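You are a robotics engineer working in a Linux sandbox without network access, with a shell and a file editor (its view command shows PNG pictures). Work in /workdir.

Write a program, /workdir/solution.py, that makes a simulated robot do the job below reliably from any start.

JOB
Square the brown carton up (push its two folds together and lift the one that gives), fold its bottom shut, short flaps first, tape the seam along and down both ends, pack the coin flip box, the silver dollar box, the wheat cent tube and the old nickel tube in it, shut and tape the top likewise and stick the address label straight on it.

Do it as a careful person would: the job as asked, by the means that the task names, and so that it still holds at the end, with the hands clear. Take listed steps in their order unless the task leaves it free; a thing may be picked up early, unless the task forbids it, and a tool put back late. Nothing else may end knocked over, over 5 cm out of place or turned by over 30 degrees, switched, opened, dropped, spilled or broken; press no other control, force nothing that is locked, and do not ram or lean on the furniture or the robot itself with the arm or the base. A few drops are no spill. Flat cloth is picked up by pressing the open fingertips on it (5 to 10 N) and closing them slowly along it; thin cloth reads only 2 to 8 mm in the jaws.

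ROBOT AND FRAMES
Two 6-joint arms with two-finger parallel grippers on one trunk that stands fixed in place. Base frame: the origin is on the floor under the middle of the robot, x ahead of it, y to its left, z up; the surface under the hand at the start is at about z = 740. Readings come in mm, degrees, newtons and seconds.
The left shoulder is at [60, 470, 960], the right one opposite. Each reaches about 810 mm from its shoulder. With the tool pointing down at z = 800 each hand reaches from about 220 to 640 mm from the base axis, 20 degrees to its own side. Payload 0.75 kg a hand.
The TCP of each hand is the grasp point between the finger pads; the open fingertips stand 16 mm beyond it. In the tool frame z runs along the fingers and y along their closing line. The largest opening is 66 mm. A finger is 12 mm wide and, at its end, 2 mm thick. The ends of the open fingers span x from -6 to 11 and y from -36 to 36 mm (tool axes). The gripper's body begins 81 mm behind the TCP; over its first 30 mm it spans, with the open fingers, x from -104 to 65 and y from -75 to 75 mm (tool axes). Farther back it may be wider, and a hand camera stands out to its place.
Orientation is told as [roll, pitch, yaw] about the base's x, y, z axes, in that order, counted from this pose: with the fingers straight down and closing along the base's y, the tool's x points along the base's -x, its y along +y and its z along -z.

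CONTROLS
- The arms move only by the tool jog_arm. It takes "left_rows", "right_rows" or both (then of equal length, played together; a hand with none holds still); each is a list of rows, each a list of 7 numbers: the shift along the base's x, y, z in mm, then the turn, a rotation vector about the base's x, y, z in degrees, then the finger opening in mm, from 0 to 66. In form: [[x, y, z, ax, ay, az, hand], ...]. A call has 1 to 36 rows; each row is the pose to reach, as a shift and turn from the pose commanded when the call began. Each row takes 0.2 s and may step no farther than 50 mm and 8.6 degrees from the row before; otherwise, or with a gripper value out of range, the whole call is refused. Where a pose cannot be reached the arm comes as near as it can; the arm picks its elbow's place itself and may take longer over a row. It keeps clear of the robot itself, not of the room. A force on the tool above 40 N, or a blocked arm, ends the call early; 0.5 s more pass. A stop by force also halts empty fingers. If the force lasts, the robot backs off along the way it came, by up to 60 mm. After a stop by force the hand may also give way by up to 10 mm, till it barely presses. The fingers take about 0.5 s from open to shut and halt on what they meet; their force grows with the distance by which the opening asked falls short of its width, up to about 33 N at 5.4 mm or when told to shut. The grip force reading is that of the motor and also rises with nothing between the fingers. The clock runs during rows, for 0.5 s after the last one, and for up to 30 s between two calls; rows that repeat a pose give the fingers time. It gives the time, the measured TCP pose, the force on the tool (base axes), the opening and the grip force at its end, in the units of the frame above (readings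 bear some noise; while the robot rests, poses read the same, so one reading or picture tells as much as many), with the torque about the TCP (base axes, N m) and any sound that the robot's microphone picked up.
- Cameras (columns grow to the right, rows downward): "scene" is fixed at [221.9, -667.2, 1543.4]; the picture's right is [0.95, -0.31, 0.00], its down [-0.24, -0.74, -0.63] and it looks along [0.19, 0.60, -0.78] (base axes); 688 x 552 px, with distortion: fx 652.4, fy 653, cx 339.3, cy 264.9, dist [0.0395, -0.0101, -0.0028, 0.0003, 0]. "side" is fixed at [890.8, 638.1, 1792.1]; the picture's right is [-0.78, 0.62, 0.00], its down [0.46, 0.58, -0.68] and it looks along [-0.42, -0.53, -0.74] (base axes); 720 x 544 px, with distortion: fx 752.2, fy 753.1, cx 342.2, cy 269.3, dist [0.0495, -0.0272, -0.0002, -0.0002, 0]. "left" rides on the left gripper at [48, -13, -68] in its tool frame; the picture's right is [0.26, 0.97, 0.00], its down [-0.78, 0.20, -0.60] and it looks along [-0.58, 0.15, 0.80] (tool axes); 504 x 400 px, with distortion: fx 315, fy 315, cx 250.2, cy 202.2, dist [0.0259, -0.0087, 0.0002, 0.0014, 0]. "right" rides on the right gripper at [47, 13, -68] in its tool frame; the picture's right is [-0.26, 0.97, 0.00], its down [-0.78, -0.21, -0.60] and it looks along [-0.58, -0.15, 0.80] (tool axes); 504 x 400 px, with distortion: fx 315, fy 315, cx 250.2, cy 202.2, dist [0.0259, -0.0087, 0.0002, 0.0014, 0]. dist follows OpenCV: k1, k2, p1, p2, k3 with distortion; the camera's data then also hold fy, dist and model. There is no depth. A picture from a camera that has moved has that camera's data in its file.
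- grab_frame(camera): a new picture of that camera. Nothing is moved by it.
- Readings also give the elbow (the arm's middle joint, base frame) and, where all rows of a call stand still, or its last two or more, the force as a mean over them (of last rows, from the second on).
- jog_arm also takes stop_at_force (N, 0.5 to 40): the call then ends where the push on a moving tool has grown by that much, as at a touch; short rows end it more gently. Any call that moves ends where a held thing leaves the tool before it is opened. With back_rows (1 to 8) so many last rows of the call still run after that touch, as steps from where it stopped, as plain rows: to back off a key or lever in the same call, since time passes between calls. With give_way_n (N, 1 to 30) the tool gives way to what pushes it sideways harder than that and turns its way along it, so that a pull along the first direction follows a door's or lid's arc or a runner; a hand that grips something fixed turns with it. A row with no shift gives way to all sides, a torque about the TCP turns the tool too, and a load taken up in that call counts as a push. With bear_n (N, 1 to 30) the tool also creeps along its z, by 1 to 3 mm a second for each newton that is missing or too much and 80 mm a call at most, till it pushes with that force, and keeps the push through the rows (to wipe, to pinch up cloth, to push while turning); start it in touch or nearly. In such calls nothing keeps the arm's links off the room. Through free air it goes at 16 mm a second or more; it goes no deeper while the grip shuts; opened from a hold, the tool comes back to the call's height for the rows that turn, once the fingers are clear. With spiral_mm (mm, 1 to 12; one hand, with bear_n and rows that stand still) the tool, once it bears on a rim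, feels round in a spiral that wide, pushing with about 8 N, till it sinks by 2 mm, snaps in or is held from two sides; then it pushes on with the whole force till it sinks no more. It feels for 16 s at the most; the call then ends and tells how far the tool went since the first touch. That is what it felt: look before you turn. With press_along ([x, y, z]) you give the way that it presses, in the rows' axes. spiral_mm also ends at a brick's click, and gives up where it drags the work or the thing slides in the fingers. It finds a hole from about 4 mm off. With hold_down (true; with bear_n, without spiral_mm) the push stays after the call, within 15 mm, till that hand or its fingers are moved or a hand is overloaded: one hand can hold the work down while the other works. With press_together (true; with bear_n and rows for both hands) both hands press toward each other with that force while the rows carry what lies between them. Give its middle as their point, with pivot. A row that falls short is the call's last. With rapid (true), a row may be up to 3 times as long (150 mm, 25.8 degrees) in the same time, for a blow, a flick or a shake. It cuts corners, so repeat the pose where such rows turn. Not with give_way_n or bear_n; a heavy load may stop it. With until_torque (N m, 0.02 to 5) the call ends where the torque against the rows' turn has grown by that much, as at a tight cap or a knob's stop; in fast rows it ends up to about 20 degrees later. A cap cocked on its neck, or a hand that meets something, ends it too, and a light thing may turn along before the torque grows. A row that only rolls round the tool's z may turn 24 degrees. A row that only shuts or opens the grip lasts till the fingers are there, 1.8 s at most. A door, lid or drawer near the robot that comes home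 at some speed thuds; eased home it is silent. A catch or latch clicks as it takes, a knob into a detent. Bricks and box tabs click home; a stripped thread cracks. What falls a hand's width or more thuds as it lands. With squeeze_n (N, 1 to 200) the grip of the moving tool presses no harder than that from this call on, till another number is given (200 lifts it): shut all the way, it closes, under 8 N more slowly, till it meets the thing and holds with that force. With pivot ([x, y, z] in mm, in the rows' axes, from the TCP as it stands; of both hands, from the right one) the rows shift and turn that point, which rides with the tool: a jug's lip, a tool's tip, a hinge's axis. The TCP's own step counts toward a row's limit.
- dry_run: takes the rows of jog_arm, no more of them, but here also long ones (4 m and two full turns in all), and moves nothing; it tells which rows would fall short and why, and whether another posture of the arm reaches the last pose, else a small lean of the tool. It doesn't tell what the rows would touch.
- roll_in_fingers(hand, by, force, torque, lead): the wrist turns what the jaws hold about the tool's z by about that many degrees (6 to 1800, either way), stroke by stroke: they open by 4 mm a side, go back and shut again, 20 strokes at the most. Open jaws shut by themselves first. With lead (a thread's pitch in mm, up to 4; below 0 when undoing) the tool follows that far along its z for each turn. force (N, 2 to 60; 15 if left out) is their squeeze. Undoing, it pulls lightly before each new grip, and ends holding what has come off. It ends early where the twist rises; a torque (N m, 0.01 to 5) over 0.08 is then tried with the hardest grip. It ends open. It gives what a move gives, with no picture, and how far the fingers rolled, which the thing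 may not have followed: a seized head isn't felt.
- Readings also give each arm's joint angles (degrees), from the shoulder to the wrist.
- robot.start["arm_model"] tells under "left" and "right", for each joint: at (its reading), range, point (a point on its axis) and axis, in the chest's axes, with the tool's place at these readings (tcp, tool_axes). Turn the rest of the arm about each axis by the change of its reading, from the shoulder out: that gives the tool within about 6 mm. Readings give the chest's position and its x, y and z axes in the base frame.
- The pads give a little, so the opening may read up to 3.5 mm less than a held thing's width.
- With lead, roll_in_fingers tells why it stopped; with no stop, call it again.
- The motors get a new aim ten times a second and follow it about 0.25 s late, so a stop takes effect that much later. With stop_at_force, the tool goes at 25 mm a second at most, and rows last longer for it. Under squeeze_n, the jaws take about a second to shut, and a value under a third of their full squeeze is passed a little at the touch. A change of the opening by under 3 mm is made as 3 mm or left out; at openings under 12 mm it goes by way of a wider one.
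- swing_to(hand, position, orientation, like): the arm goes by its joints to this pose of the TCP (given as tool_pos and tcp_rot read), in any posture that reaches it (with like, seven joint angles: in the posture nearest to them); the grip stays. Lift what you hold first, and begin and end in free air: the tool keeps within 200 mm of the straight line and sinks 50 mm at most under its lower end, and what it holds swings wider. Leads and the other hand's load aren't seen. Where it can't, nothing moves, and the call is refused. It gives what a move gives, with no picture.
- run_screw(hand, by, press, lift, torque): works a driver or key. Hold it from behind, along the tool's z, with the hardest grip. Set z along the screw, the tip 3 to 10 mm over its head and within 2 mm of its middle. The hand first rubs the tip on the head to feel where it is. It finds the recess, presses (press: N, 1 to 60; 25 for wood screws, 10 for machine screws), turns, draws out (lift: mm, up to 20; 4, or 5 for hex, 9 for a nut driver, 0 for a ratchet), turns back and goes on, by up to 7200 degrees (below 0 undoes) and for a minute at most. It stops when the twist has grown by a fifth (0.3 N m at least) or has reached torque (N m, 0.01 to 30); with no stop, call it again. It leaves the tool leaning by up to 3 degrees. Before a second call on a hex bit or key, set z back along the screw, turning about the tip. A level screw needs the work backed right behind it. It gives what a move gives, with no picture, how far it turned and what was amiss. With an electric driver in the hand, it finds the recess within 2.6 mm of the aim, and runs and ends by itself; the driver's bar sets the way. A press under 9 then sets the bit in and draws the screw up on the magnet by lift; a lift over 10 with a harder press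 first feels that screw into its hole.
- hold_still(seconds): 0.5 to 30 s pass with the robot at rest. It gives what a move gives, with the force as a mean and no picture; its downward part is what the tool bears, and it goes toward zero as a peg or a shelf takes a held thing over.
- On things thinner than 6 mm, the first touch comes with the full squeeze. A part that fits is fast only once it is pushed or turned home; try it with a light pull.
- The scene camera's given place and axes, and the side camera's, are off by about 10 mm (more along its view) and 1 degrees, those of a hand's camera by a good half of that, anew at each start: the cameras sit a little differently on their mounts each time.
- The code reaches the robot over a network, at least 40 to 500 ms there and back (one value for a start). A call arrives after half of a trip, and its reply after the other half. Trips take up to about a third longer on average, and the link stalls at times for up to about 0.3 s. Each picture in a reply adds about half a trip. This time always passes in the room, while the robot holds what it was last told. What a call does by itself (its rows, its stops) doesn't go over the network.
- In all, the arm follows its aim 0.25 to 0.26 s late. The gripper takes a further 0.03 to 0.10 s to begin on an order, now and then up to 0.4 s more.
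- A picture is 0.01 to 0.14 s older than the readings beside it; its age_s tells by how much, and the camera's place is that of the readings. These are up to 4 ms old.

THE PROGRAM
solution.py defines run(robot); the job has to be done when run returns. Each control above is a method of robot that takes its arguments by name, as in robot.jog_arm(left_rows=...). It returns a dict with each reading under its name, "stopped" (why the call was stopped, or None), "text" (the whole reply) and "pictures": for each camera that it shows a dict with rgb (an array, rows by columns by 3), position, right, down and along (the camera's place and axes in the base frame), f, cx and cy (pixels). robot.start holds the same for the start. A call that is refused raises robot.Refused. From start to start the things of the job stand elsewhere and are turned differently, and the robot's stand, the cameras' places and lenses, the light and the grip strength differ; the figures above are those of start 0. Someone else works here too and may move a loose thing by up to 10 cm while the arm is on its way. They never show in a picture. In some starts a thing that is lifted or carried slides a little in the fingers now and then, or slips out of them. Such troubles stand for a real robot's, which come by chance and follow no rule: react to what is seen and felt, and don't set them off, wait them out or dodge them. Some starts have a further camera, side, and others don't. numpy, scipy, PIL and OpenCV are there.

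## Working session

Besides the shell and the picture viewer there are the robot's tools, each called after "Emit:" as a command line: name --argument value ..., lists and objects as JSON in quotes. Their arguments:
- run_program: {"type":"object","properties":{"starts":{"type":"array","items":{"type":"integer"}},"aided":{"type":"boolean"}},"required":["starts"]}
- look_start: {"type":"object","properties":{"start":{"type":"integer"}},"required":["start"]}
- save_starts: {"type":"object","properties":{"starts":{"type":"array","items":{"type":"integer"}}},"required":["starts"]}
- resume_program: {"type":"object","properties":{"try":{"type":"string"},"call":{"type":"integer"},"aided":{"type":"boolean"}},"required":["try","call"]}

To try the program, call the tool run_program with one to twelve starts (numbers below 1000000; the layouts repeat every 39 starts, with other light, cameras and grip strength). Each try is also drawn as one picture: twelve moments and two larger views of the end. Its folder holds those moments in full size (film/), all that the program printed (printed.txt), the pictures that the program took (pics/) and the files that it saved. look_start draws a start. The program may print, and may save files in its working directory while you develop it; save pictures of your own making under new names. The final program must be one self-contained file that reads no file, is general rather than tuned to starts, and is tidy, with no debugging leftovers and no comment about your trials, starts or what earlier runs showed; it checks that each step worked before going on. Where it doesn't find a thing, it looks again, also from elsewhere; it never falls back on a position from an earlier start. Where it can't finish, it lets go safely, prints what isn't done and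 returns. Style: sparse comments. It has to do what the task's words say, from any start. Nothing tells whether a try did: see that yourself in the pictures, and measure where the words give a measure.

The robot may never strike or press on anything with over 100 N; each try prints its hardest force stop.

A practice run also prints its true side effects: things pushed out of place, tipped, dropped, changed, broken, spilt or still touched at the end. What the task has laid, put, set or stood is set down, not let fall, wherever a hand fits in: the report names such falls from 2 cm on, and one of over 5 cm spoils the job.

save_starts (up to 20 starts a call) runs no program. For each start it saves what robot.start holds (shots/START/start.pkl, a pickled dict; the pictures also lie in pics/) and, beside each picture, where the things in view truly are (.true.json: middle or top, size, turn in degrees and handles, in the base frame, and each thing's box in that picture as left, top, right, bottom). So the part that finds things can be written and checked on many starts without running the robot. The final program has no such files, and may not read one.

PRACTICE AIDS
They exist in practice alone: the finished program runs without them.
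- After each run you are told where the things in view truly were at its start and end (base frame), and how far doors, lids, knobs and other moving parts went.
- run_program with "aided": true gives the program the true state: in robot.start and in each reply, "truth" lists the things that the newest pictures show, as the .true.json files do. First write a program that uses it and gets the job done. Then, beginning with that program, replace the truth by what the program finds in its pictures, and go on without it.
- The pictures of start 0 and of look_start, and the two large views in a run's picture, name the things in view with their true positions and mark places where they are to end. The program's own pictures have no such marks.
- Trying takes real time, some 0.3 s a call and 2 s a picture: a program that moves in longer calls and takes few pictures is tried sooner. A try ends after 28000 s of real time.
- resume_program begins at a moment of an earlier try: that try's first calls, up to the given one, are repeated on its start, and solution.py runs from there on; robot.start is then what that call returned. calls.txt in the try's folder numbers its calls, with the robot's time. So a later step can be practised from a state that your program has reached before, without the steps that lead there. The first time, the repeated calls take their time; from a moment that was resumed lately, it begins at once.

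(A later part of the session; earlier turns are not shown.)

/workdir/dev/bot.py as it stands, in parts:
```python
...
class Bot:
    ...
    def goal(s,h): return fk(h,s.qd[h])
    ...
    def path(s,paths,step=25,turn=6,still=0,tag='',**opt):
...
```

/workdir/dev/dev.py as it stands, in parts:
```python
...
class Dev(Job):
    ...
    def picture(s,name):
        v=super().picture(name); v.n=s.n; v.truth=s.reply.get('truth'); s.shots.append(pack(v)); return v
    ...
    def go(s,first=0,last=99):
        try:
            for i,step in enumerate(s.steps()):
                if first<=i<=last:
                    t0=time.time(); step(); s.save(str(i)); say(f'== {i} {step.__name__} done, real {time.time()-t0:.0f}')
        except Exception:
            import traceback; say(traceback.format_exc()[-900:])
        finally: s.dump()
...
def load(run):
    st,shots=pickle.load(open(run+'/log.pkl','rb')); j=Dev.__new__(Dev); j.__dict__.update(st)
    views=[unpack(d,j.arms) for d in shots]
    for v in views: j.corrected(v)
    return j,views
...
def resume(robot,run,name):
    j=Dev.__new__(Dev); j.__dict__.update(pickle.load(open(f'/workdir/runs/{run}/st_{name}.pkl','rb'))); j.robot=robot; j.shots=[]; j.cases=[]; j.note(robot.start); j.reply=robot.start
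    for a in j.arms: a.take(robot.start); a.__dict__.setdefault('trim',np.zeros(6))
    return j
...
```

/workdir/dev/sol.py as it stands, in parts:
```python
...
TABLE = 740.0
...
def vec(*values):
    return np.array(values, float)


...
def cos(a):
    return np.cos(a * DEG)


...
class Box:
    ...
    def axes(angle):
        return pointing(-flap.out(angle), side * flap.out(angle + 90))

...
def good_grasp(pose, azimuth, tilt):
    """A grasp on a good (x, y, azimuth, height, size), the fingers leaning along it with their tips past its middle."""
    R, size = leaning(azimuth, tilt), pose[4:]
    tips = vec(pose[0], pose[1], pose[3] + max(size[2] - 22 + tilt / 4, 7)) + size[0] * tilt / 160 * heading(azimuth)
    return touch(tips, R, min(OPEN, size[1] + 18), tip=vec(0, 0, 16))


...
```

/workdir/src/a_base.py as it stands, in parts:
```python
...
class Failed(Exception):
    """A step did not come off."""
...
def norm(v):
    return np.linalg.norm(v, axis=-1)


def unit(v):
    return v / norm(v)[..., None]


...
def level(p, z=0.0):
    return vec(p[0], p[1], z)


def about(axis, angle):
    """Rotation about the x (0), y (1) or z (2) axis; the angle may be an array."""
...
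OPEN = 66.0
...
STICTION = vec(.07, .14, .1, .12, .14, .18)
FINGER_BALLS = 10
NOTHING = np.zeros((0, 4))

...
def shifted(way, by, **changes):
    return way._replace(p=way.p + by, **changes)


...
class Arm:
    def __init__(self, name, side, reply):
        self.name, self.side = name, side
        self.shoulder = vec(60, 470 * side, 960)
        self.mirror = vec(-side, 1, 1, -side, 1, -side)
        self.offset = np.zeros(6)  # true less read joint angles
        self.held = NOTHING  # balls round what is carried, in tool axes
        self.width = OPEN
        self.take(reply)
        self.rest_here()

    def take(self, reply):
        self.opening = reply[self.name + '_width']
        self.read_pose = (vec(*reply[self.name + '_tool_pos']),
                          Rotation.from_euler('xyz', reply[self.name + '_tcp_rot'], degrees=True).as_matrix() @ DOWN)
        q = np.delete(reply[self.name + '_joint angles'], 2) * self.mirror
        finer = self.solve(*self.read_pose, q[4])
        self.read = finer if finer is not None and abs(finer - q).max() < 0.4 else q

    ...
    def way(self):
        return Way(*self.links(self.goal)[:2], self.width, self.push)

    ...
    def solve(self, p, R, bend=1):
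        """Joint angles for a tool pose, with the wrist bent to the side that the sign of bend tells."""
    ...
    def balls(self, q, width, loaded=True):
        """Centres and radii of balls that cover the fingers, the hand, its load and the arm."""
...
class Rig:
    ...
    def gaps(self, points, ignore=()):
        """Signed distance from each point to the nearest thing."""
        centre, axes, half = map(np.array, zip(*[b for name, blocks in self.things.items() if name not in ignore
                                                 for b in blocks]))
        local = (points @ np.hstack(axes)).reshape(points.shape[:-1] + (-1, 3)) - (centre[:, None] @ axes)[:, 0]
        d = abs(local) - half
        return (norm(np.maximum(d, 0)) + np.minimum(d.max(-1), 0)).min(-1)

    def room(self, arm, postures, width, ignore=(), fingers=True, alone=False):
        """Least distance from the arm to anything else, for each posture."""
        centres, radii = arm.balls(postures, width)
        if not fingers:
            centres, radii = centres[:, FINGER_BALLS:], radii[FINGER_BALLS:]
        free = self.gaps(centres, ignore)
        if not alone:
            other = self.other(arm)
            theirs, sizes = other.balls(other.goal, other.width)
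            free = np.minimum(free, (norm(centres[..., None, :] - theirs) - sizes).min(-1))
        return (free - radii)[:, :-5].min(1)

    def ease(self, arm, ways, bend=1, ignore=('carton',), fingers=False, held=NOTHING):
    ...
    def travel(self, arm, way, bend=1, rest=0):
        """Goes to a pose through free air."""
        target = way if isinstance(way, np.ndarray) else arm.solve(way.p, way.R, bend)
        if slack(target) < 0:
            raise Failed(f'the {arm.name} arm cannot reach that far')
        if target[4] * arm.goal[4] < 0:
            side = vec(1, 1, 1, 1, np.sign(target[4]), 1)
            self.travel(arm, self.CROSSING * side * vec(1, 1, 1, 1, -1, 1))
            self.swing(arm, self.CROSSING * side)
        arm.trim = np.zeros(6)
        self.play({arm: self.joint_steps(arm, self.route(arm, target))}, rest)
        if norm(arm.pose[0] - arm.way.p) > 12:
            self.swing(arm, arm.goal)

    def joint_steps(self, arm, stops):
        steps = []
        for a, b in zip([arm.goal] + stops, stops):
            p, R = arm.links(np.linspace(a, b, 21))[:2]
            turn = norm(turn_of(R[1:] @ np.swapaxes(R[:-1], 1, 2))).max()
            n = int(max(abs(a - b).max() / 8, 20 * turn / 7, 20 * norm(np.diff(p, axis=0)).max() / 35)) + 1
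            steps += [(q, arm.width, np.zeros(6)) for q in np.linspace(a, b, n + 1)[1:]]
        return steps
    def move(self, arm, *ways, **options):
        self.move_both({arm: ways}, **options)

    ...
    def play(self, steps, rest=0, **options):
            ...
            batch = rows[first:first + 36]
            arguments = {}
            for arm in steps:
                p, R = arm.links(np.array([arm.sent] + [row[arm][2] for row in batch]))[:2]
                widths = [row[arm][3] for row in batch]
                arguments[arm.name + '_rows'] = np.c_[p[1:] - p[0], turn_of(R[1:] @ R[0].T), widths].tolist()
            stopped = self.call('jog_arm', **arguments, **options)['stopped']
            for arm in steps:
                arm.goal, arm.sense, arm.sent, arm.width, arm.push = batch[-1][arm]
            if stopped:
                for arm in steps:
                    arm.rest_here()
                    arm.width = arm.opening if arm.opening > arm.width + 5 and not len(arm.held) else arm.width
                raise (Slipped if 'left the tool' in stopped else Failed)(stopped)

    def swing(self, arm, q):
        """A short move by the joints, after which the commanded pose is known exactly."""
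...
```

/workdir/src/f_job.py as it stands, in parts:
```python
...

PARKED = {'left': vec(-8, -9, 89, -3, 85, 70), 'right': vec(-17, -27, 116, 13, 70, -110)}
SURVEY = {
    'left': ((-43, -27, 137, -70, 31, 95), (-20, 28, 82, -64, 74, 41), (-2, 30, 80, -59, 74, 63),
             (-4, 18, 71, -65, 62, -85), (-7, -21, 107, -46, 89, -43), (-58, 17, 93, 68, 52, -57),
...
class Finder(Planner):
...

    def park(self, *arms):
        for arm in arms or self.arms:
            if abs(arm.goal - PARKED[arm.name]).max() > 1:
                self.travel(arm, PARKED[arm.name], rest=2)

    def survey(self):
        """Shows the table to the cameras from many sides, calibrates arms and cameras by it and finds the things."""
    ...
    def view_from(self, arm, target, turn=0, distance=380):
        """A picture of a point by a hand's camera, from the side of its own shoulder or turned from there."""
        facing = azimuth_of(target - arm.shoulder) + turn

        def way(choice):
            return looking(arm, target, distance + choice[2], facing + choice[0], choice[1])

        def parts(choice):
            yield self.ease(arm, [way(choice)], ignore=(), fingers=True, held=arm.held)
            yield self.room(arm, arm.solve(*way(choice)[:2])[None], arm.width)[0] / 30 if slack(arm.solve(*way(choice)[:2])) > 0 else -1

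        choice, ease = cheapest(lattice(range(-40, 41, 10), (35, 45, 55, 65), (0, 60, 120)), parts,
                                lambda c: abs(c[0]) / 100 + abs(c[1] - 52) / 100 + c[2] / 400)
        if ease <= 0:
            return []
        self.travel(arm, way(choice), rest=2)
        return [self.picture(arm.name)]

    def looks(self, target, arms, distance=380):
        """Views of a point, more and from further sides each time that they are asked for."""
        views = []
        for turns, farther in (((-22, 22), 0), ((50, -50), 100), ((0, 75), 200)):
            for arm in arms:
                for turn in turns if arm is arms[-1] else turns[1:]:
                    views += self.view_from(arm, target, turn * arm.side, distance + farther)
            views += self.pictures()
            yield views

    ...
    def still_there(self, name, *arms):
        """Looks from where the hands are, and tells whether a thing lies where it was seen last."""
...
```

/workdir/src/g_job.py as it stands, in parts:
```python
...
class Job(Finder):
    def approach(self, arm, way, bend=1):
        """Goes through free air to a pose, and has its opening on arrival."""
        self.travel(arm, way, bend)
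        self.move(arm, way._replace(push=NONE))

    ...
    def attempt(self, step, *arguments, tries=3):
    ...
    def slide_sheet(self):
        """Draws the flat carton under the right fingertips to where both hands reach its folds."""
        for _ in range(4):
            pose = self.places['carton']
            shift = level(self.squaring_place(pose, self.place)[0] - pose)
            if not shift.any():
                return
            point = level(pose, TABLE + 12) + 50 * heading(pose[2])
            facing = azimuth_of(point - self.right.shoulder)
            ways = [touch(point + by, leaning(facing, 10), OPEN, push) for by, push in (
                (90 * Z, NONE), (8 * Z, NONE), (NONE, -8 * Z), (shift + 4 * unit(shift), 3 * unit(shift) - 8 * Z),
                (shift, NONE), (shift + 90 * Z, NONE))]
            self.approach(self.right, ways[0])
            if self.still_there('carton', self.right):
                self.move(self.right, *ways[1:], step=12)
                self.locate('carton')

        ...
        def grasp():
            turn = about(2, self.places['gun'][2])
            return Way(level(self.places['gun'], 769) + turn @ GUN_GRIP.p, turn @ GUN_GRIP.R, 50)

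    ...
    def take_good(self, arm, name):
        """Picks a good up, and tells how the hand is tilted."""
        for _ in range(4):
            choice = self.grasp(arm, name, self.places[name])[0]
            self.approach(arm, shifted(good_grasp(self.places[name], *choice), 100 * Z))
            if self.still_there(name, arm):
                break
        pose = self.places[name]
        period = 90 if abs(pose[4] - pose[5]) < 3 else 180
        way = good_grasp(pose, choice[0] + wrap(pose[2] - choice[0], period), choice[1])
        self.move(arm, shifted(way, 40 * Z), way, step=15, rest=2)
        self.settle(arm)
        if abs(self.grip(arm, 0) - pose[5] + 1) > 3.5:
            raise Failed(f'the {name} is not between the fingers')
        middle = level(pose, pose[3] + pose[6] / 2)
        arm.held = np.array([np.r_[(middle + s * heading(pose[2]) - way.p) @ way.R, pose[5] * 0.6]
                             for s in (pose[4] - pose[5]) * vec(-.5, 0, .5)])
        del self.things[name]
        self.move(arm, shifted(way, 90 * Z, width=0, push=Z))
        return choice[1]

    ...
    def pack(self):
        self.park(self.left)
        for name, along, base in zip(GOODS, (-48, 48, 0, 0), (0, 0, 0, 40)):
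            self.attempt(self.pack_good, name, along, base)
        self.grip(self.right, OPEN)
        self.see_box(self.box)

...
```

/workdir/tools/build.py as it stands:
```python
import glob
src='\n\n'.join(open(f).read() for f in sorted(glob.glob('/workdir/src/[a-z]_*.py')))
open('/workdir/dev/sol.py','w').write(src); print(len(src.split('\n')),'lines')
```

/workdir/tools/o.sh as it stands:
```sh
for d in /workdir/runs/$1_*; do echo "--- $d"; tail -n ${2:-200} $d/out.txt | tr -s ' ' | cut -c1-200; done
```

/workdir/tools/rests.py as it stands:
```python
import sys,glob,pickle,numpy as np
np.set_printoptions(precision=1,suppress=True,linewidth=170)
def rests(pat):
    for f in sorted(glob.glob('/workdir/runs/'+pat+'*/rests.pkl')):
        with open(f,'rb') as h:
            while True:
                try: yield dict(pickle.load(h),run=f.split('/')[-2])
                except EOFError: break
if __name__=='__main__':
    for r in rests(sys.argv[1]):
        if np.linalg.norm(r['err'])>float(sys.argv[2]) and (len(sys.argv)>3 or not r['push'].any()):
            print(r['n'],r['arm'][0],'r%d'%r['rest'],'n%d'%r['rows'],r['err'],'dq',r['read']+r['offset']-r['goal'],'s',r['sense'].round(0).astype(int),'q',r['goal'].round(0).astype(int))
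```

```bash
cd /workdir; sh tools/o.sh 074 40; python3 tools/rests.py 074 4
```

```text
--- /workdir/runs/074_start0
#99 box [ 430.4 -162.3 126.8 96.2 2. -0.7 1.8 -4. ] m23 true l-0(-1,-5,0) r1(4,-6,0) n0(1,-3,0) f0(2,-7,0)
SAVED 3 call 99 t 240.0 == 3 stand_up done, real 48
#113 box [ 434.6 -155.9 124.6 93.1 -1.4 63.4 1.9 -5.2] m26 true l-0(-2,-5,0) r64(2,-6,0) n0(1,-3,0) f-1(-1,-7,0)
#127 box [ 436.8 -155.6 124. 92.9 61.3 62.8 0.7 -4.9] m30 true l63(-2,-3,0) r64(3,-5,0) n-1(1,-2,0) f-1(-0,-6,0)
#140 box [ 441.2 -165.3 123.7 92.6 61.2 103. 0.4 -4.9] m28 true l63(-1,-3,0) r103(3,-5,0) n-1(2,-2,0) f-1(0,-7,0)
#153 box [ 435.2 -156.4 123.2 92.6 92.4 92. 0.7 -5.1] m29 true l94(-1,-4,0) r92(3,-5,0) n-1(1,-2,0) f-1(0,-6,0)
SAVED 4 call 153 t 353.3 == 4 shut_short_flaps done, real 107
#177 box [ 435.6 -156.7 122.8 93. 89.3 93.1 88.4 88.5] m27 true l91(-1,-4,0) r91(2,-4,0) n90(1,-2,0) f90(0,-6,0)
SAVED 5 call 177 t 409.0 == 5 shut_long_flaps done, real 59
#183 gun [ 374. -619.5 16.7] m41 err 
#188 gun [ 376.5 -619. 16.7] m37 err [-2.5 2. 0.7] 
 heard rip, riprip, rip, riprip, rip, rip, rip
 heard at cut snap
#227 box [ 435.4 -157.8 122.8 92.8 82.6 92.9 108.6 69.4] m24 true l91(-2,-5,0) r91(2,-5,0) n90(0,-3,0) f90(-1,-7,0)
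SAVED 6 call 227 t 536.4 == 6 tape done, real 158
133 l r2 n1 [0.2 1.7 5.4] dq [ 0.  -0.6 -0.1  0.   0.2 -0.2] s [ 1  0 -1  0  0  0] q [-79  18  67  23  71 -45]
168 l r2 n1 [5.3 3.4 0.8] dq [ 0.5  0.  -0.2  0.7  0.1 -0.1] s [-1  1 -1  1  0 -1] q [-50  34  71 -19  27  18]
195 r r0 n14 [  3.4  -2.3 -10.2] dq [-0.   1.   0.3 -1.1  0.2 -0.2] s [ 1 -1  1 -1 -1 -1] q [-15 -25 115 -30  15 110]
197 r r0 n10 [-1.  -0.1 -6.5] dq [ 0.   0.1  0.7  0.   0.2 -0.6] s [ 1  1 -1 -1 -1 -1] q [ -9  13 107 -62 -50  85]
213 r r0 n11 [  5.   -2.2 -10.1] dq [-0.2  0.8  0.4 -0.8  0.1 -0.5] s [-1 -1 -1  1  1  1] q [-15 -25 115 -30 -15 110]
```

View /workdir/runs/074_start0/film.png

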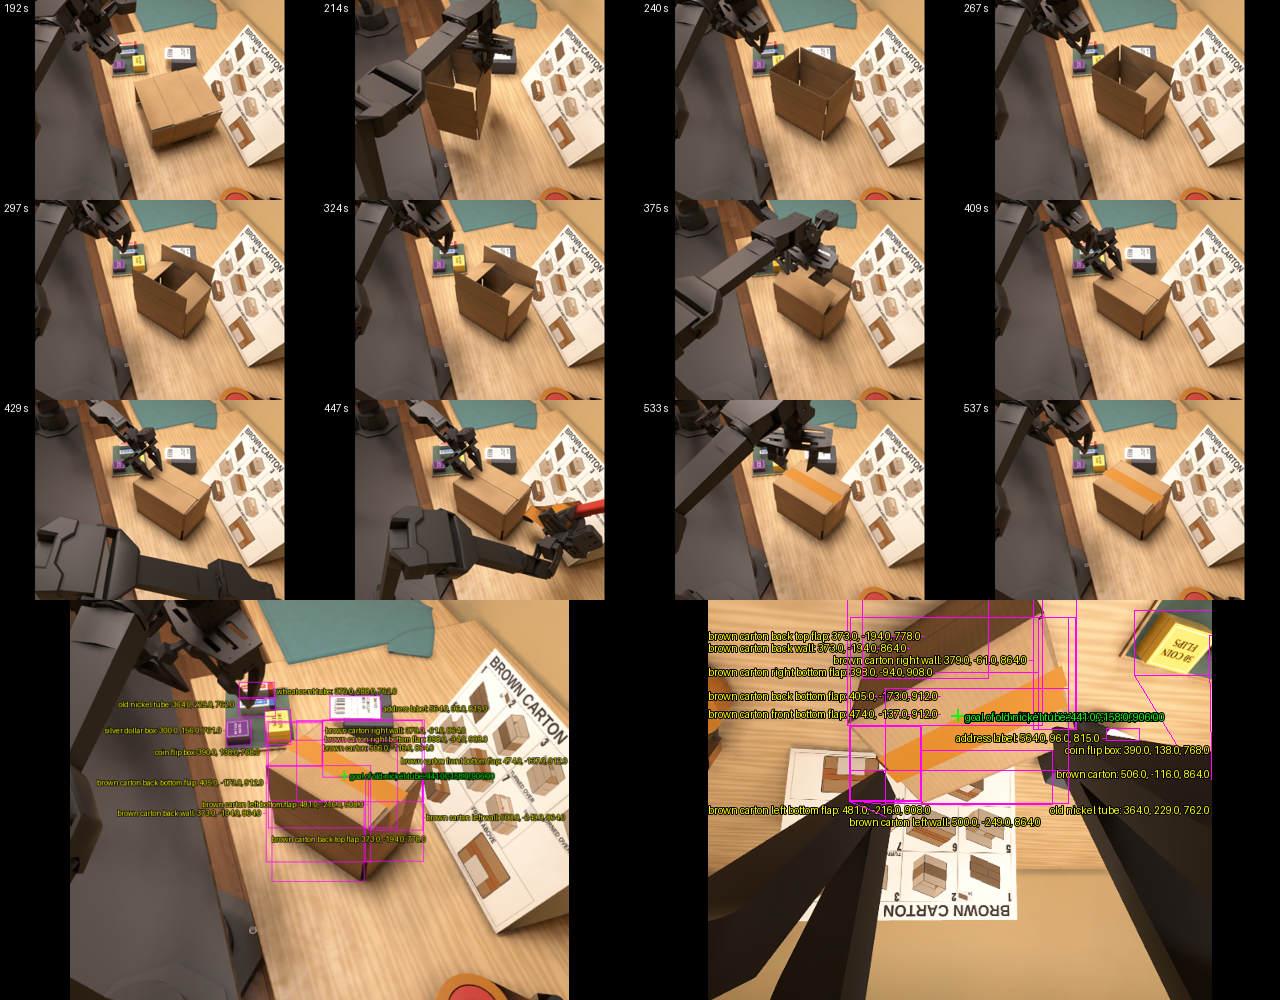

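```bash
cd /workdir; tail -n 2 runs/074_start0/calls.txt; cat > tools/res.sh <<'E'
# res.sh run state first last [python]
cd /workdir; python3 tools/build.py
cat > solution.py <<X
import sys; sys.path.insert(0,'/workdir/dev')
from dev import *
def run(robot):
    j=resume(robot,'$1','$2'); ${5:-pass}; j.go($3,$4)
X
E
sh tools/res.sh 074_start0 6 7 14
```

```text
226 536.6 s grab_frame
227 536.8 s grab_frame
1818 lines
```

Emit:
resume_program --try "074_start0" --call 227 --aided true

```text
start 0: the program ran to its end; ended at 952 s after 192 calls; force stops 0; side effects: none; picture: runs/075_start0/film.png
truly, at the start (base frame, mm): brown carton middle [442.0, -169.0, 742.0], turned -94.0 degrees; coin flip box middle [390.0, 138.0, 768.0], turned -101.0 degrees; brown carton inside top [400.0, -166.0, 818.0], turned -94.0 degrees; silver dollar box middle [300.0, 156.0, 761.0], turned -101.0 degrees; wheat cent tube middle [376.0, 288.0, 762.0], turned -101.0 degrees; old nickel tube middle [364.0, 229.0, 762.0], turned -101.0 degrees; address label middle [564.0, 96.0, 815.0], turned -111.0 degrees; goods board middle [360.0, 207.0, 744.0], turned -101.0 degrees; brown carton left bottom flap middle [362.0, -129.0, 748.0], turned to 0.0 degrees (shut 90.0, open 0.0); brown carton front bottom flap middle [356.0, -164.0, 742.0], turned to 0.0 degrees (shut 90.0, open 0.0); brown carton left wall middle [444.0, -134.0, 748.0], turned to 2.0 degrees (shut 90.0, open 0.0); brown carton back bottom flap middle [347.0, -313.0, 751.0], turned to 0.0 degrees (shut 90.0, open 0.0); brown carton back wall middle [433.0, -319.0, 751.0], turned to 178.0 degrees (shut 90.0, open 0.0); label feeder middle [588.0, 87.0, 777.0], turned -111.0 degrees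; brown carton left top flap middle [526.0, -139.0, 748.0], turned to 0.0 degrees (shut 90.0, open 0.0); brown carton right bottom flap middle [348.0, -349.0, 744.0], turned to -0.0 degrees (shut 90.0, open 0.0)
truly, at the end (base frame, mm): brown carton middle [368.0, -210.0, 790.0], turned 128.0 degrees; coin flip box middle [449.0, -144.0, 764.0], turned 37.0 degrees; brown carton inside top [429.0, -163.0, 748.0], turned 128.0 degrees; silver dollar box middle [453.0, -142.0, 797.0], turned -142.0 degrees; wheat cent tube middle [417.0, -99.0, 761.0], turned -55.0 degrees; old nickel tube middle [482.0, -184.0, 761.0], turned -55.0 degrees; address label middle [564.0, 96.0, 815.0], turned -111.0 degrees; brown carton right top flap middle [358.0, -72.0, 872.0], turned to -0.0 degrees (shut 90.0, open 0.0); brown carton back top flap middle [486.0, -111.0, 876.0], turned to -1.3 degrees (shut 90.0, open 0.0); brown carton right wall middle [358.0, -72.0, 790.0], turned to 87.4 degrees (shut 90.0, open 0.0); brown carton front top flap middle [367.0, -211.0, 876.0], turned to -0.9 degrees (shut 90.0, open 0.0); brown carton back wall middle [485.0, -111.0, 790.0], turned to 92.6 degrees (shut 90.0, open 0.0); brown carton right bottom flap middle [383.0, -101.0, 746.0], turned to 89.9 degrees (shut 90.0, open 0.0); brown carton left top flap middle [473.0, -224.0, 853.0], turned to 61.1 degrees (shut 90.0, open 0.0); brown carton back bottom flap middle [455.0, -135.0, 742.0], turned to 90.0 degrees (shut 90.0, open 0.0); brown carton front bottom flap middle [398.0, -187.0, 742.0], turned to 90.2 degrees (shut 90.0, open 0.0)
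truly, parts that move: brown carton left bottom flap turns from 90 (shut) to 0 (open) degrees: 0 at the start, 0 to 153.5 on the way, 89.9 at the end; brown carton front bottom flap turns from 90 (shut) to 0 (open) degrees: 0 at the start, -2.5 to 90.3 on the way, 90.2 at the end; brown carton left wall turns from 90 (shut) to 0 (open) degrees: 2 at the start, 2 to 87.9 on the way, 87.4 at the end; brown carton back bottom flap turns from 90 (shut) to 0 (open) degrees: 0 at the start, -1.7 to 90.3 on the way, 90 at the end; brown carton back wall turns from 90 (shut) to 0 (open) degrees: 178 at the start, 92.1 to 178 on the way, 92.6 at the end; brown carton left top flap turns from 90 (shut) to 0 (open) degrees: 0 at the start, -1.1 to 65.5 on the way, 61.1 at the end; brown carton right bottom flap turns from 90 (shut) to 0 (open) degrees: -0 at the start, -1.1 to 153.5 on the way, 89.9 at the end; brown carton back top flap turns from 90 (shut) to 0 (open) degrees: 0 at the start, -2.1 to 1.1 on the way, -1.3 at the end
```

```bash
cd /workdir; sh tools/o.sh 075 50; python3 tools/rests.py 075 5
```

```text
--- /workdir/runs/075_start0
#245 box [ 422. -161.9 127.3 87.3 1.2 -2.7 1.9 -3. ] m27 true l-0(-0,-3,0) r-0(3,-5,0) n0(2,-3,0) f0(1,-6,0)
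SAVED 7 call 245 t 583.7 == 7 flip done, real 53
#252 old nickel tube [364.7 226.4 -12.1 746.5] m34 err [ 0.7 -2.6 -1.1 -1.5] 
#265 old nickel tube [298.1 43.1 60. 739.2] m31 err [-1.9 0.1 -0. -0.8] 
#279 wheat cent tube [376.8 285.4 -12.1 746.1] m34 err [ 0.8 -2.6 -1.1 -1.9] 
#292 wheat cent tube [298.7 42.2 60. 740.5] m26 err [-1.3 0.2 -0. 0.5] 
#306 coin flip box [390.4 135.5 78.1 747.9] m46 err [ 0.4 -2.5 0.1 -0.1] 
#319 coin flip box [298.4 42. 59.9 740. ] m40 err [-1.6 1. -0.1 0. ] 
 TROUBLE pack_good the coin flip box is not between the fingers
#332 coin flip box [300.8 -18.5 60.1 740.2] m37 err [-1.2 -0.5 0.1 0.2] 
 TROUBLE pack_good the right arm cannot reach that far
#345 coin flip box [301.9 -17.8 60.3 739.4] m37 err [-0.1 0.2 0.3 -0.6] 
#358 coin flip box [298.2 44.2 59.9 740.6] m41 err [-1.8 0.2 -0.1 0.6] 
#372 silver dollar box [300.1 154.7 78. 747.4] m42 err [ 0.1 -1.3 -1. -0.6] 
#385 silver dollar box [297.6 40.7 59.6 738.6] m41 err [-1.4 -0.3 -0.4 -1.4] 
#402 box [ 421.6 -161.9 127.2 86.8 0.5 -2.4 1.8 -4.7] m23 true l-0(-0,-4,0) r-0(4,-6,0) n0(2,-3,0) f-1(2,-6,0)
SAVED 8 call 402 t 903.4 == 8 pack done, real 324
#416 box [ 422. -162.3 127.1 87.4 0.3 60.1 0. -4.7] m24 true l-0(-1,-3,0) r61(3,-6,0) n-1(2,-3,0) f-1(0,-6,0)
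#418 TEXT right hand out of reach, approached as far as the arm can: row 30 (row 30: the arm would meet the other arm; short by 15.0 mm and 8.0 degrees)
#419 EXC swing_to it found no way there; nothing moved
 line 419, in swing
 self.call('swing_to', hand=arm.name, position=p.tolist(), like=np.insert(sent * arm.mirror, 2, 0).tolist(),
 ~~~~~~~~~^^^^^^^^^^^^^^^^^^^^^^^^^^^^^^^^^^^^^^^^^^^^^^^^^^^^^^^^^^^^^^^^^^^^^^^^^^^^^^^^^^^^^^^^^^^^^^^^^^
 orientation=Rotation.from_matrix(R @ DOWN).as_euler('xyz', degrees=True).tolist())
 ^^^^^^^^^^^^^^^^^^^^^^^^^^^^^^^^^^^^^^^^^^^^^^^^^^^^^^^^^^^^^^^^^^^^^^^^^^^^^^^^^^
 File "/workdir/dev/dev.py", line 23, in call
 try: r=super().call(control,**k)
 ~~~~~~~~~~~~^^^^^^^^^^^^^
 File "/workdir/dev/sol.py", line 252, in call
 reply = getattr(self.robot, control)(**arguments)
 ~~~~~~~~~~~~^^
Refused: it found no way there; nothing moved

418 r r0 n66 [-2.8 12.5  6.3] dq [-1.6  0.2 -1.2  7.2 -0.7 -4.4] s [ 1 -1  1 -1  1  1] q [53 32 65  0 83 13]
```

View /workdir/runs/075_start0/film.png

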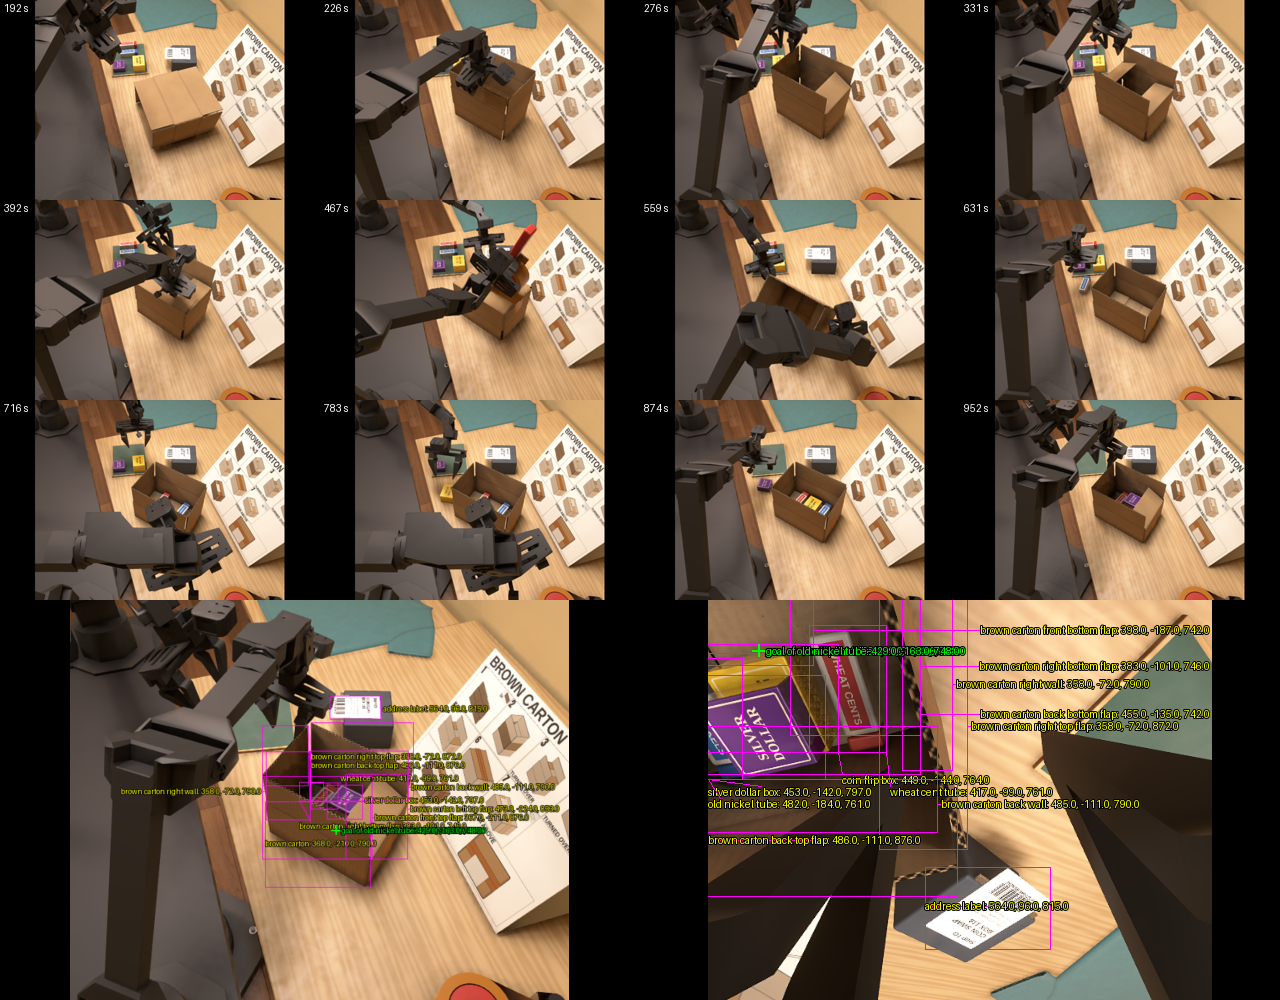

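```bash
cd /workdir; python3 - <<'E'
import sys; sys.path.insert(0,'/workdir/tools'); sys.path.insert(0,'/workdir/dev')
import os; os.chdir('/tmp')
from dev import *
best=[]
for run in ('070_start0','074_start0'):
    j,views=load('/workdir/runs/'+run)
    pose=j.places['leaflet']; T=about(2,pose[2])
    up,ac=np.meshgrid(np.arange(310,-4,-.4),np.arange(214,-214,-.4),indexing='ij')
    P=np.stack([up/2,ac,up*cos(30)],-1)@T.T+level(pose,TABLE)
    for v in views:
        y=(P-v.eye)@(v.axes@v.K.T); uv=(y[...,:2]/y[...,2:]).astype(np.float32)
        im=cv2.remap(v.rgb,uv[...,0],uv[...,1],cv2.INTER_CUBIC); ok=cv2.remap(v.clear,uv[...,0],uv[...,1],cv2.INTER_NEAREST)*(y[...,2]>0)
        d=norm(P[400,500]-v.eye); n=T@vec(-cos(30),0,.5); c=unit(v.eye-P[400,500])@n
        best.append((ok.mean()*v.K[0,0]/d*max(c,0)**.5,im*ok[...,None].astype(np.uint8),v.name))
best.sort(key=lambda b:-b[0]); print([(round(b[0],2),b[2]) for b in best[:6]])
cv2.imwrite('/workdir/v/a.jpg',best[0][1][...,::-1]); cv2.imwrite('/workdir/v/b.jpg',best[2][1][...,::-1])
E
```

```text
[(np.float64(0.57), 'right'), (np.float64(0.55), 'scene'), (np.float64(0.55), 'scene'), (np.float64(0.55), 'scene'), (np.float64(0.55), 'scene'), (np.float64(0.55), 'scene')]
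```

View /workdir/v/a.jpg

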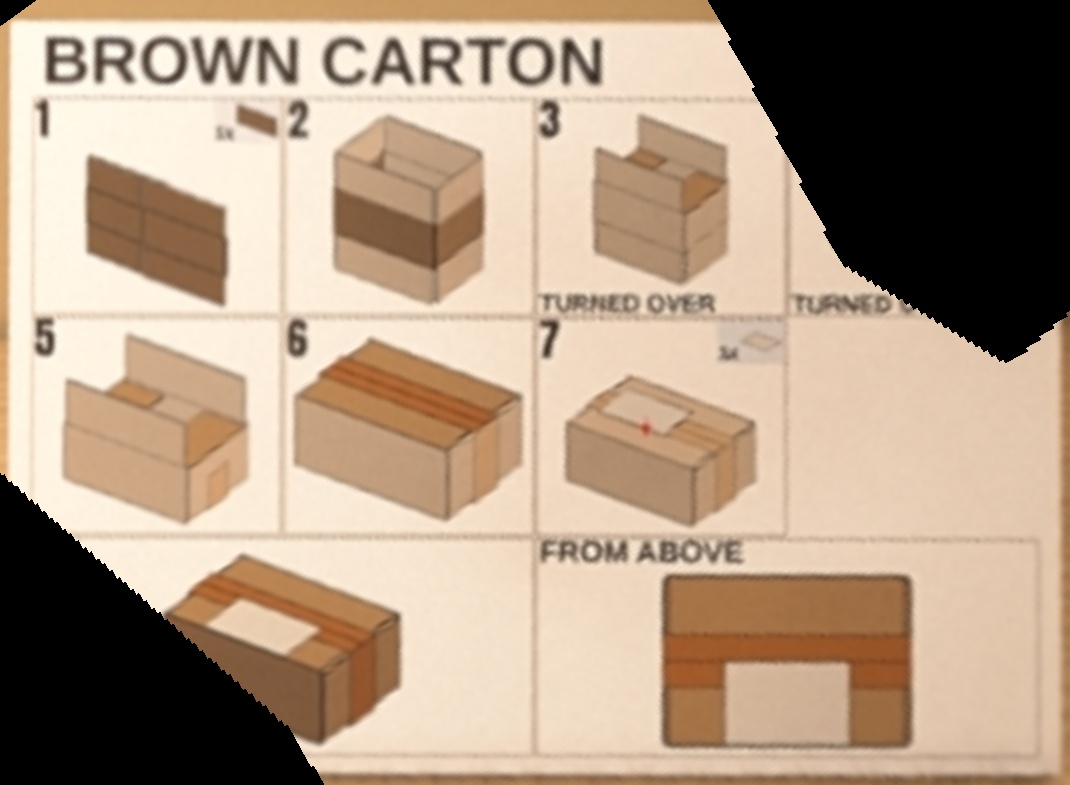

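```bash
cd /workdir; python3 - <<'E'
def sub(f,*pairs):
    s=open(f).read()
    for a,b in zip(pairs[::2],pairs[1::2]):
        assert s.count(a)==1,(f,a,s.count(a)); s=s.replace(a,b)
    open(f,'w').write(s)
open('tools/sub.py','w').write('''def sub(f,*pairs):
    f='/workdir/'+f; s=open(f).read()
    for a,b in zip(pairs[::2],pairs[1::2]):
        assert s.count(a)==1,(f,a,s.count(a)); s=s.replace(a,b)
    open(f,'w').write(s)
def cut(f,a,b,new):
    """replaces from the start of a up to the start of b"""
    f='/workdir/'+f; s=open(f).read(); assert s.count(a)==1,(f,a,s.count(a)); i=s.index(a); j=s.index(b,i+1) if b else len(s)
    open(f,'w').write(s[:i]+new+s[j:])
''')
sub('src/a_base.py',
"""        reply = getattr(self.robot, control)(**arguments)
""","""        try:
            reply = getattr(self.robot, control)(**arguments)
        except self.robot.Refused as refusal:
            raise Failed(f'{control} was refused: {refusal}')
""",
"""        self.width = OPEN
        self.take(reply)""","""        self.width = OPEN
        self.idle = True  # free to make room for the other arm
        self.take(reply)""",
"""        centres, radii = arm.balls(postures, width)
        if not fingers:
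            centres, radii = centres[:, FINGER_BALLS:], radii[FINGER_BALLS:]
        free = self.gaps(centres, ignore)
        if not alone:
            other = self.other(arm)
            theirs, sizes = other.balls(other.goal, other.width)
            free = np.minimum(free, (norm(centres[..., None, :] - theirs) - sizes).min(-1))
        return (free - radii)[:, :-5].min(1)
""","""        centres, radii = arm.balls(postures, width)
        free = (self.gaps(centres, ignore) - radii)[:, 0 if fingers else FINGER_BALLS:-5].min(1)
        return free if alone else np.minimum(free, self.apart(arm, postures) - 20)

    def apart(self, arm, postures):
        \"\"\"Least distance to the other arm, for each posture.\"\"\"
        other = self.other(arm)
        (centres, radii), (theirs, sizes) = arm.balls(postures, arm.width), other.balls(other.goal, other.width)
        return (norm(centres[..., None, :] - theirs) - sizes - radii[:, None]).min((1, 2))
""",
"""        if target[4] * arm.goal[4] < 0:
""","""        if self.other(arm).idle and self.apart(arm, target[None]) < 100:
            self.park(self.other(arm))
        if target[4] * arm.goal[4] < 0:
""",
"""            self.swing(arm, arm.goal)

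    def joint_steps""","""            self.swing(arm, arm.goal)

    def park(self, *arms):
        for arm in arms or self.arms:
            if abs(arm.goal - PARKED[arm.name]).max() > 1:
                self.travel(arm, PARKED[arm.name], rest=2)
            arm.idle = True

    def joint_steps""",
"""                arm.goal, arm.sense, arm.sent, arm.width, arm.push = batch[-1][arm]
""","""                arm.goal, arm.sense, arm.sent, arm.width, arm.push = batch[-1][arm]
                arm.idle = False
""",
"""FINGER_BALLS = 10
""","""PARKED = {'left': vec(-8, -9, 89, -3, 85, 70), 'right': vec(-17, -27, 116, 13, 70, -110)}
FINGER_BALLS = 10
""")
sub('src/f_job.py',
"""PARKED = {'left': vec(-8, -9, 89, -3, 85, 70), 'right': vec(-17, -27, 116, 13, 70, -110)}
""","",
"""    def park(self, *arms):
        for arm in arms or self.arms:
            if abs(arm.goal - PARKED[arm.name]).max() > 1:
                self.travel(arm, PARKED[arm.name], rest=2)

""","",
"""        self.travel(arm, way(choice), rest=2)
        return [self.picture(arm.name)]
""","""        if abs(arm.solve(*way(choice)[:2]) - arm.goal).max() > 12 or not arm.idle:
            self.travel(arm, way(choice), rest=2)
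        arm.idle = True
        return [self.picture(arm.name)]
""",
"""        for turns, farther in (((-22, 22), 0), ((50, -50), 100), ((0, 75), 200)):
            for arm in arms:
                for turn in turns if arm is arms[-1] else turns[1:]:
                    views += self.view_from(arm, target, turn * arm.side, distance + farther)
""","""        for turns, farther in (((-22, 22), 0), ((50, -50), 100), ((0, 75), 200)):
            for arm in arms:
                for turn in turns[len(arms) - 1:]:
                    views += self.view_from(arm, target, turn * arm.side, distance + farther + 150 * (arm is not arms[-1]))
""")
sub('src/g_job.py',
"""        for _ in range(4):
            choice = self.grasp(arm, name, self.places[name])[0]
            self.approach(arm, shifted(good_grasp(self.places[name], *choice), 100 * Z))
            if self.still_there(name, arm):
                break
        pose""","""        choice = self.grasp(arm, name, self.places[name])[0]
        self.approach(arm, shifted(good_grasp(self.places[name], *choice), 100 * Z))
        if not self.still_there(name, arm):
            raise Failed(f'the {name} has been moved')
        pose""",
"""            raise Failed(f'the {name} is not between the fingers')
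""","""            self.move(arm, way, shifted(way, 100 * Z))
            self.still_there(name, arm)
            raise Failed(f'the {name} is not between the fingers')
""",
"self.attempt(self.pack_good, name, along, base)","self.attempt(self.pack_good, name, along, base, tries=6)")
sub('dev/dev.py',"a.__dict__.setdefault('trim',np.zeros(6))","a.__dict__.setdefault('trim',np.zeros(6)); a.__dict__.setdefault('idle',True)")
E
sh tools/res.sh 075_start0 8 9 14
```

```text
1829 lines
```

Emit:
resume_program --try "075_start0" --call 402 --aided true

```text
start 0: the program ran to its end; ended at 1121 s after 98 calls; force stops 0; side effects: swap carton back top is still touched; tape gun is still touched; picture: runs/076_start0/film.png
truly, at the start (base frame, mm): brown carton middle [442.0, -169.0, 742.0], turned -94.0 degrees; coin flip box middle [390.0, 138.0, 768.0], turned -101.0 degrees; brown carton inside top [400.0, -166.0, 818.0], turned -94.0 degrees; silver dollar box middle [300.0, 156.0, 761.0], turned -101.0 degrees; wheat cent tube middle [376.0, 288.0, 762.0], turned -101.0 degrees; old nickel tube middle [364.0, 229.0, 762.0], turned -101.0 degrees; address label middle [564.0, 96.0, 815.0], turned -111.0 degrees; goods board middle [360.0, 207.0, 744.0], turned -101.0 degrees; brown carton left bottom flap middle [362.0, -129.0, 748.0], turned to 0.0 degrees (shut 90.0, open 0.0); brown carton front bottom flap middle [356.0, -164.0, 742.0], turned to 0.0 degrees (shut 90.0, open 0.0); brown carton left wall middle [444.0, -134.0, 748.0], turned to 2.0 degrees (shut 90.0, open 0.0); brown carton back bottom flap middle [347.0, -313.0, 751.0], turned to 0.0 degrees (shut 90.0, open 0.0); brown carton back wall middle [433.0, -319.0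, 751.0], turned to 178.0 degrees (shut 90.0, open 0.0); label feeder middle [588.0, 87.0, 777.0], turned -111.0 degrees; brown carton left top flap middle [526.0, -139.0, 748.0], turned to 0.0 degrees (shut 90.0, open 0.0); brown carton right bottom flap middle [348.0, -349.0, 744.0], turned to -0.0 degrees (shut 90.0, open 0.0)
truly, at the end (base frame, mm): brown carton middle [373.0, -215.0, 790.0], turned 130.0 degrees; silver dollar box middle [456.0, -147.0, 796.0], turned -142.0 degrees; old nickel tube middle [491.0, -186.0, 761.0], turned -51.0 degrees; address label middle [564.0, 96.0, 815.0], turned -111.0 degrees; brown carton right top flap middle [385.0, -108.0, 834.0], turned to 90.5 degrees (shut 90.0, open 0.0); brown carton back top flap middle [461.0, -140.0, 838.0], turned to 90.3 degrees (shut 90.0, open 0.0); red tape gun middle [306.0, -12.0, 955.0], turned -56.0 degrees; brown carton back wall middle [490.0, -115.0, 790.0], turned to 90.7 degrees (shut 90.0, open 0.0); brown carton right wall middle [360.0, -79.0, 790.0], turned to 89.3 degrees (shut 90.0, open 0.0); brown carton front top flap middle [402.0, -190.0, 838.0], turned to 90.4 degrees (shut 90.0, open 0.0); brown carton left top flap middle [478.0, -222.0, 834.0], turned to 90.3 degrees (shut 90.0, open 0.0); brown carton left bottom flap middle [478.0, -222.0, 745.0], turned to 89.7 degrees (shut 90.0, open 0.0); brown carton left wall middle [503.0, -251.0, 790.0], turned to 89.3 degrees (shut 90.0, open 0.0); label feeder middle [588.0, 87.0, 777.0], turned -111.0 degrees; goods board middle [360.0, 207.0, 744.0], turned -101.0 degrees; carton leaflet middle [716.0, -247.0, 873.0], turned -92.0 degrees
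truly, parts that move: brown carton left bottom flap turns from 90 (shut) to 0 (open) degrees: 0 at the start, 0 to 90.6 on the way, 89.7 at the end; brown carton front bottom flap turns from 90 (shut) to 0 (open) degrees: 0 at the start, 0 to 90.3 on the way, 90.1 at the end; brown carton left wall turns from 90 (shut) to 0 (open) degrees: 2 at the start, 2 to 89.5 on the way, 89.3 at the end; brown carton back bottom flap turns from 90 (shut) to 0 (open) degrees: 0 at the start, 0 to 90.1 on the way, 90 at the end; brown carton back wall turns from 90 (shut) to 0 (open) degrees: 178 at the start, 90.5 to 178 on the way, 90.7 at the end; brown carton left top flap turns from 90 (shut) to 0 (open) degrees: 0 at the start, -1.2 to 139.6 on the way, 90.3 at the end; brown carton right bottom flap turns from 90 (shut) to 0 (open) degrees: -0 at the start, -0 to 90.7 on the way, 89.7 at the end; brown carton right wall turns from 90 (shut) to 0 (open) degrees: 87.4 at the start, 87.4 to 89.5 on the way, 89.3 at the end
```

```bash
cd /workdir; sh tools/o.sh 076 50; python3 tools/rests.py 076 5
```

```text
--- /workdir/runs/076_start0
#414 box [ 422.7 -161.6 126.8 87.2 0.6 58.9 -0.1 -4.4] m25 true l-0(-1,-2,0) r61(3,-6,0) n-0(2,-2,0) f-1(0,-5,0)
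#425 box [ 421.6 -162.9 127.3 86.9 61.2 59.6 1.1 -5.6] m29 true l62(-0,-4,0) r61(3,-6,0) n-0(2,-3,0) f-1(1,-7,0)
#435 box [ 424.1 -166. 127.9 87.1 60.6 81.5 1. -5.3] m31 true l62(-0,-3,0) r83(3,-6,0) n-0(2,-2,0) f-1(1,-7,0)
#445 box [ 422.5 -164.7 127.7 87. 82.4 82.2 1. -4.9] m30 true l83(-0,-2,0) r83(4,-6,0) n-0(2,-2,0) f-1(1,-6,0)
SAVED 9 call 445 t 994.0 == 9 shut_short_flaps done, real 122
#469 box [ 425.1 -165.6 129.2 88.4 94. 86.3 88.2 84.6] m28 true l90(0,-4,0) r90(4,-6,0) n90(1,-4,0) f90(2,-7,0)
SAVED 10 call 469 t 1046.4 == 10 shut_long_flaps done, real 78
#475 gun [ 374.9 -618.3 17.6] m42 err [-5.1 1.7 0.6] 
#480 gun [ 378.2 -617.3 18.9] m34 err [-1.8 2.7 1.9] 
 heard rip, ripsnap, rip, riprip, rip, rip, ripsnap
#500 STOP stopped in row 3 (right hand): the arm was blocked; the commanded pose is now the measured one
eal {time.time()-t0:.0f}')
 ~~~~^^
 File "/workdir/dev/sol.py", line 1709, in tape
 self.run_tape()
 ~~~~~~~~~~~~~^^
 File "/workdir/dev/sol.py", line 1701, in run_tape
 self.move(right, *cut, step=6, turn=3, rest=2)
 ~~~~~~~~~^^^^^^^^^^^^^^^^^^^^^^^^^^^^^^^^^^^^^
 File "/workdir/dev/sol.py", line 370, in move
 self.move_both({arm: ways}, **options)
 ~~~~~~~~~~~~~~^^^^^^^^^^^^^^^^^^^^^^^^
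 File "/workdir/dev/sol.py", line 389, in move_both
 self.play(steps, rest, **options)
 ~~~~~~~~~^^^^^^^^^^^^^^^^^^^^^^^^
 File "/workdir/dev/dev.py", line 33, in play
 super().play(steps,rest,**k)
 ~~~~~~~~~~~~^^^^^^^^^^^^^^^^
 File "/workdir/dev/sol.py", line 426, in play
 raise (Slipped if 'left the tool' in stopped else Failed)(stopped)
sol.Failed: stopped in row 3 (right hand): the arm was blocked; the commanded pose is now the measured one

487 r r0 n14 [ 2.9 -2.1 -9.4] dq [-0.   0.9  0.2 -0.6  0.4 -1.1] s [ 1 -1  1 -1 -1 -1] q [-15 -25 115 -30  15 110]
489 r r0 n12 [-1.1 -0.  -6.5] dq [ 0.   0.2  0.5 -0.2  0.4 -0.6] s [ 1  1 -1 -1 -1 -1] q [-10  25 103 -61 -59  79]
```

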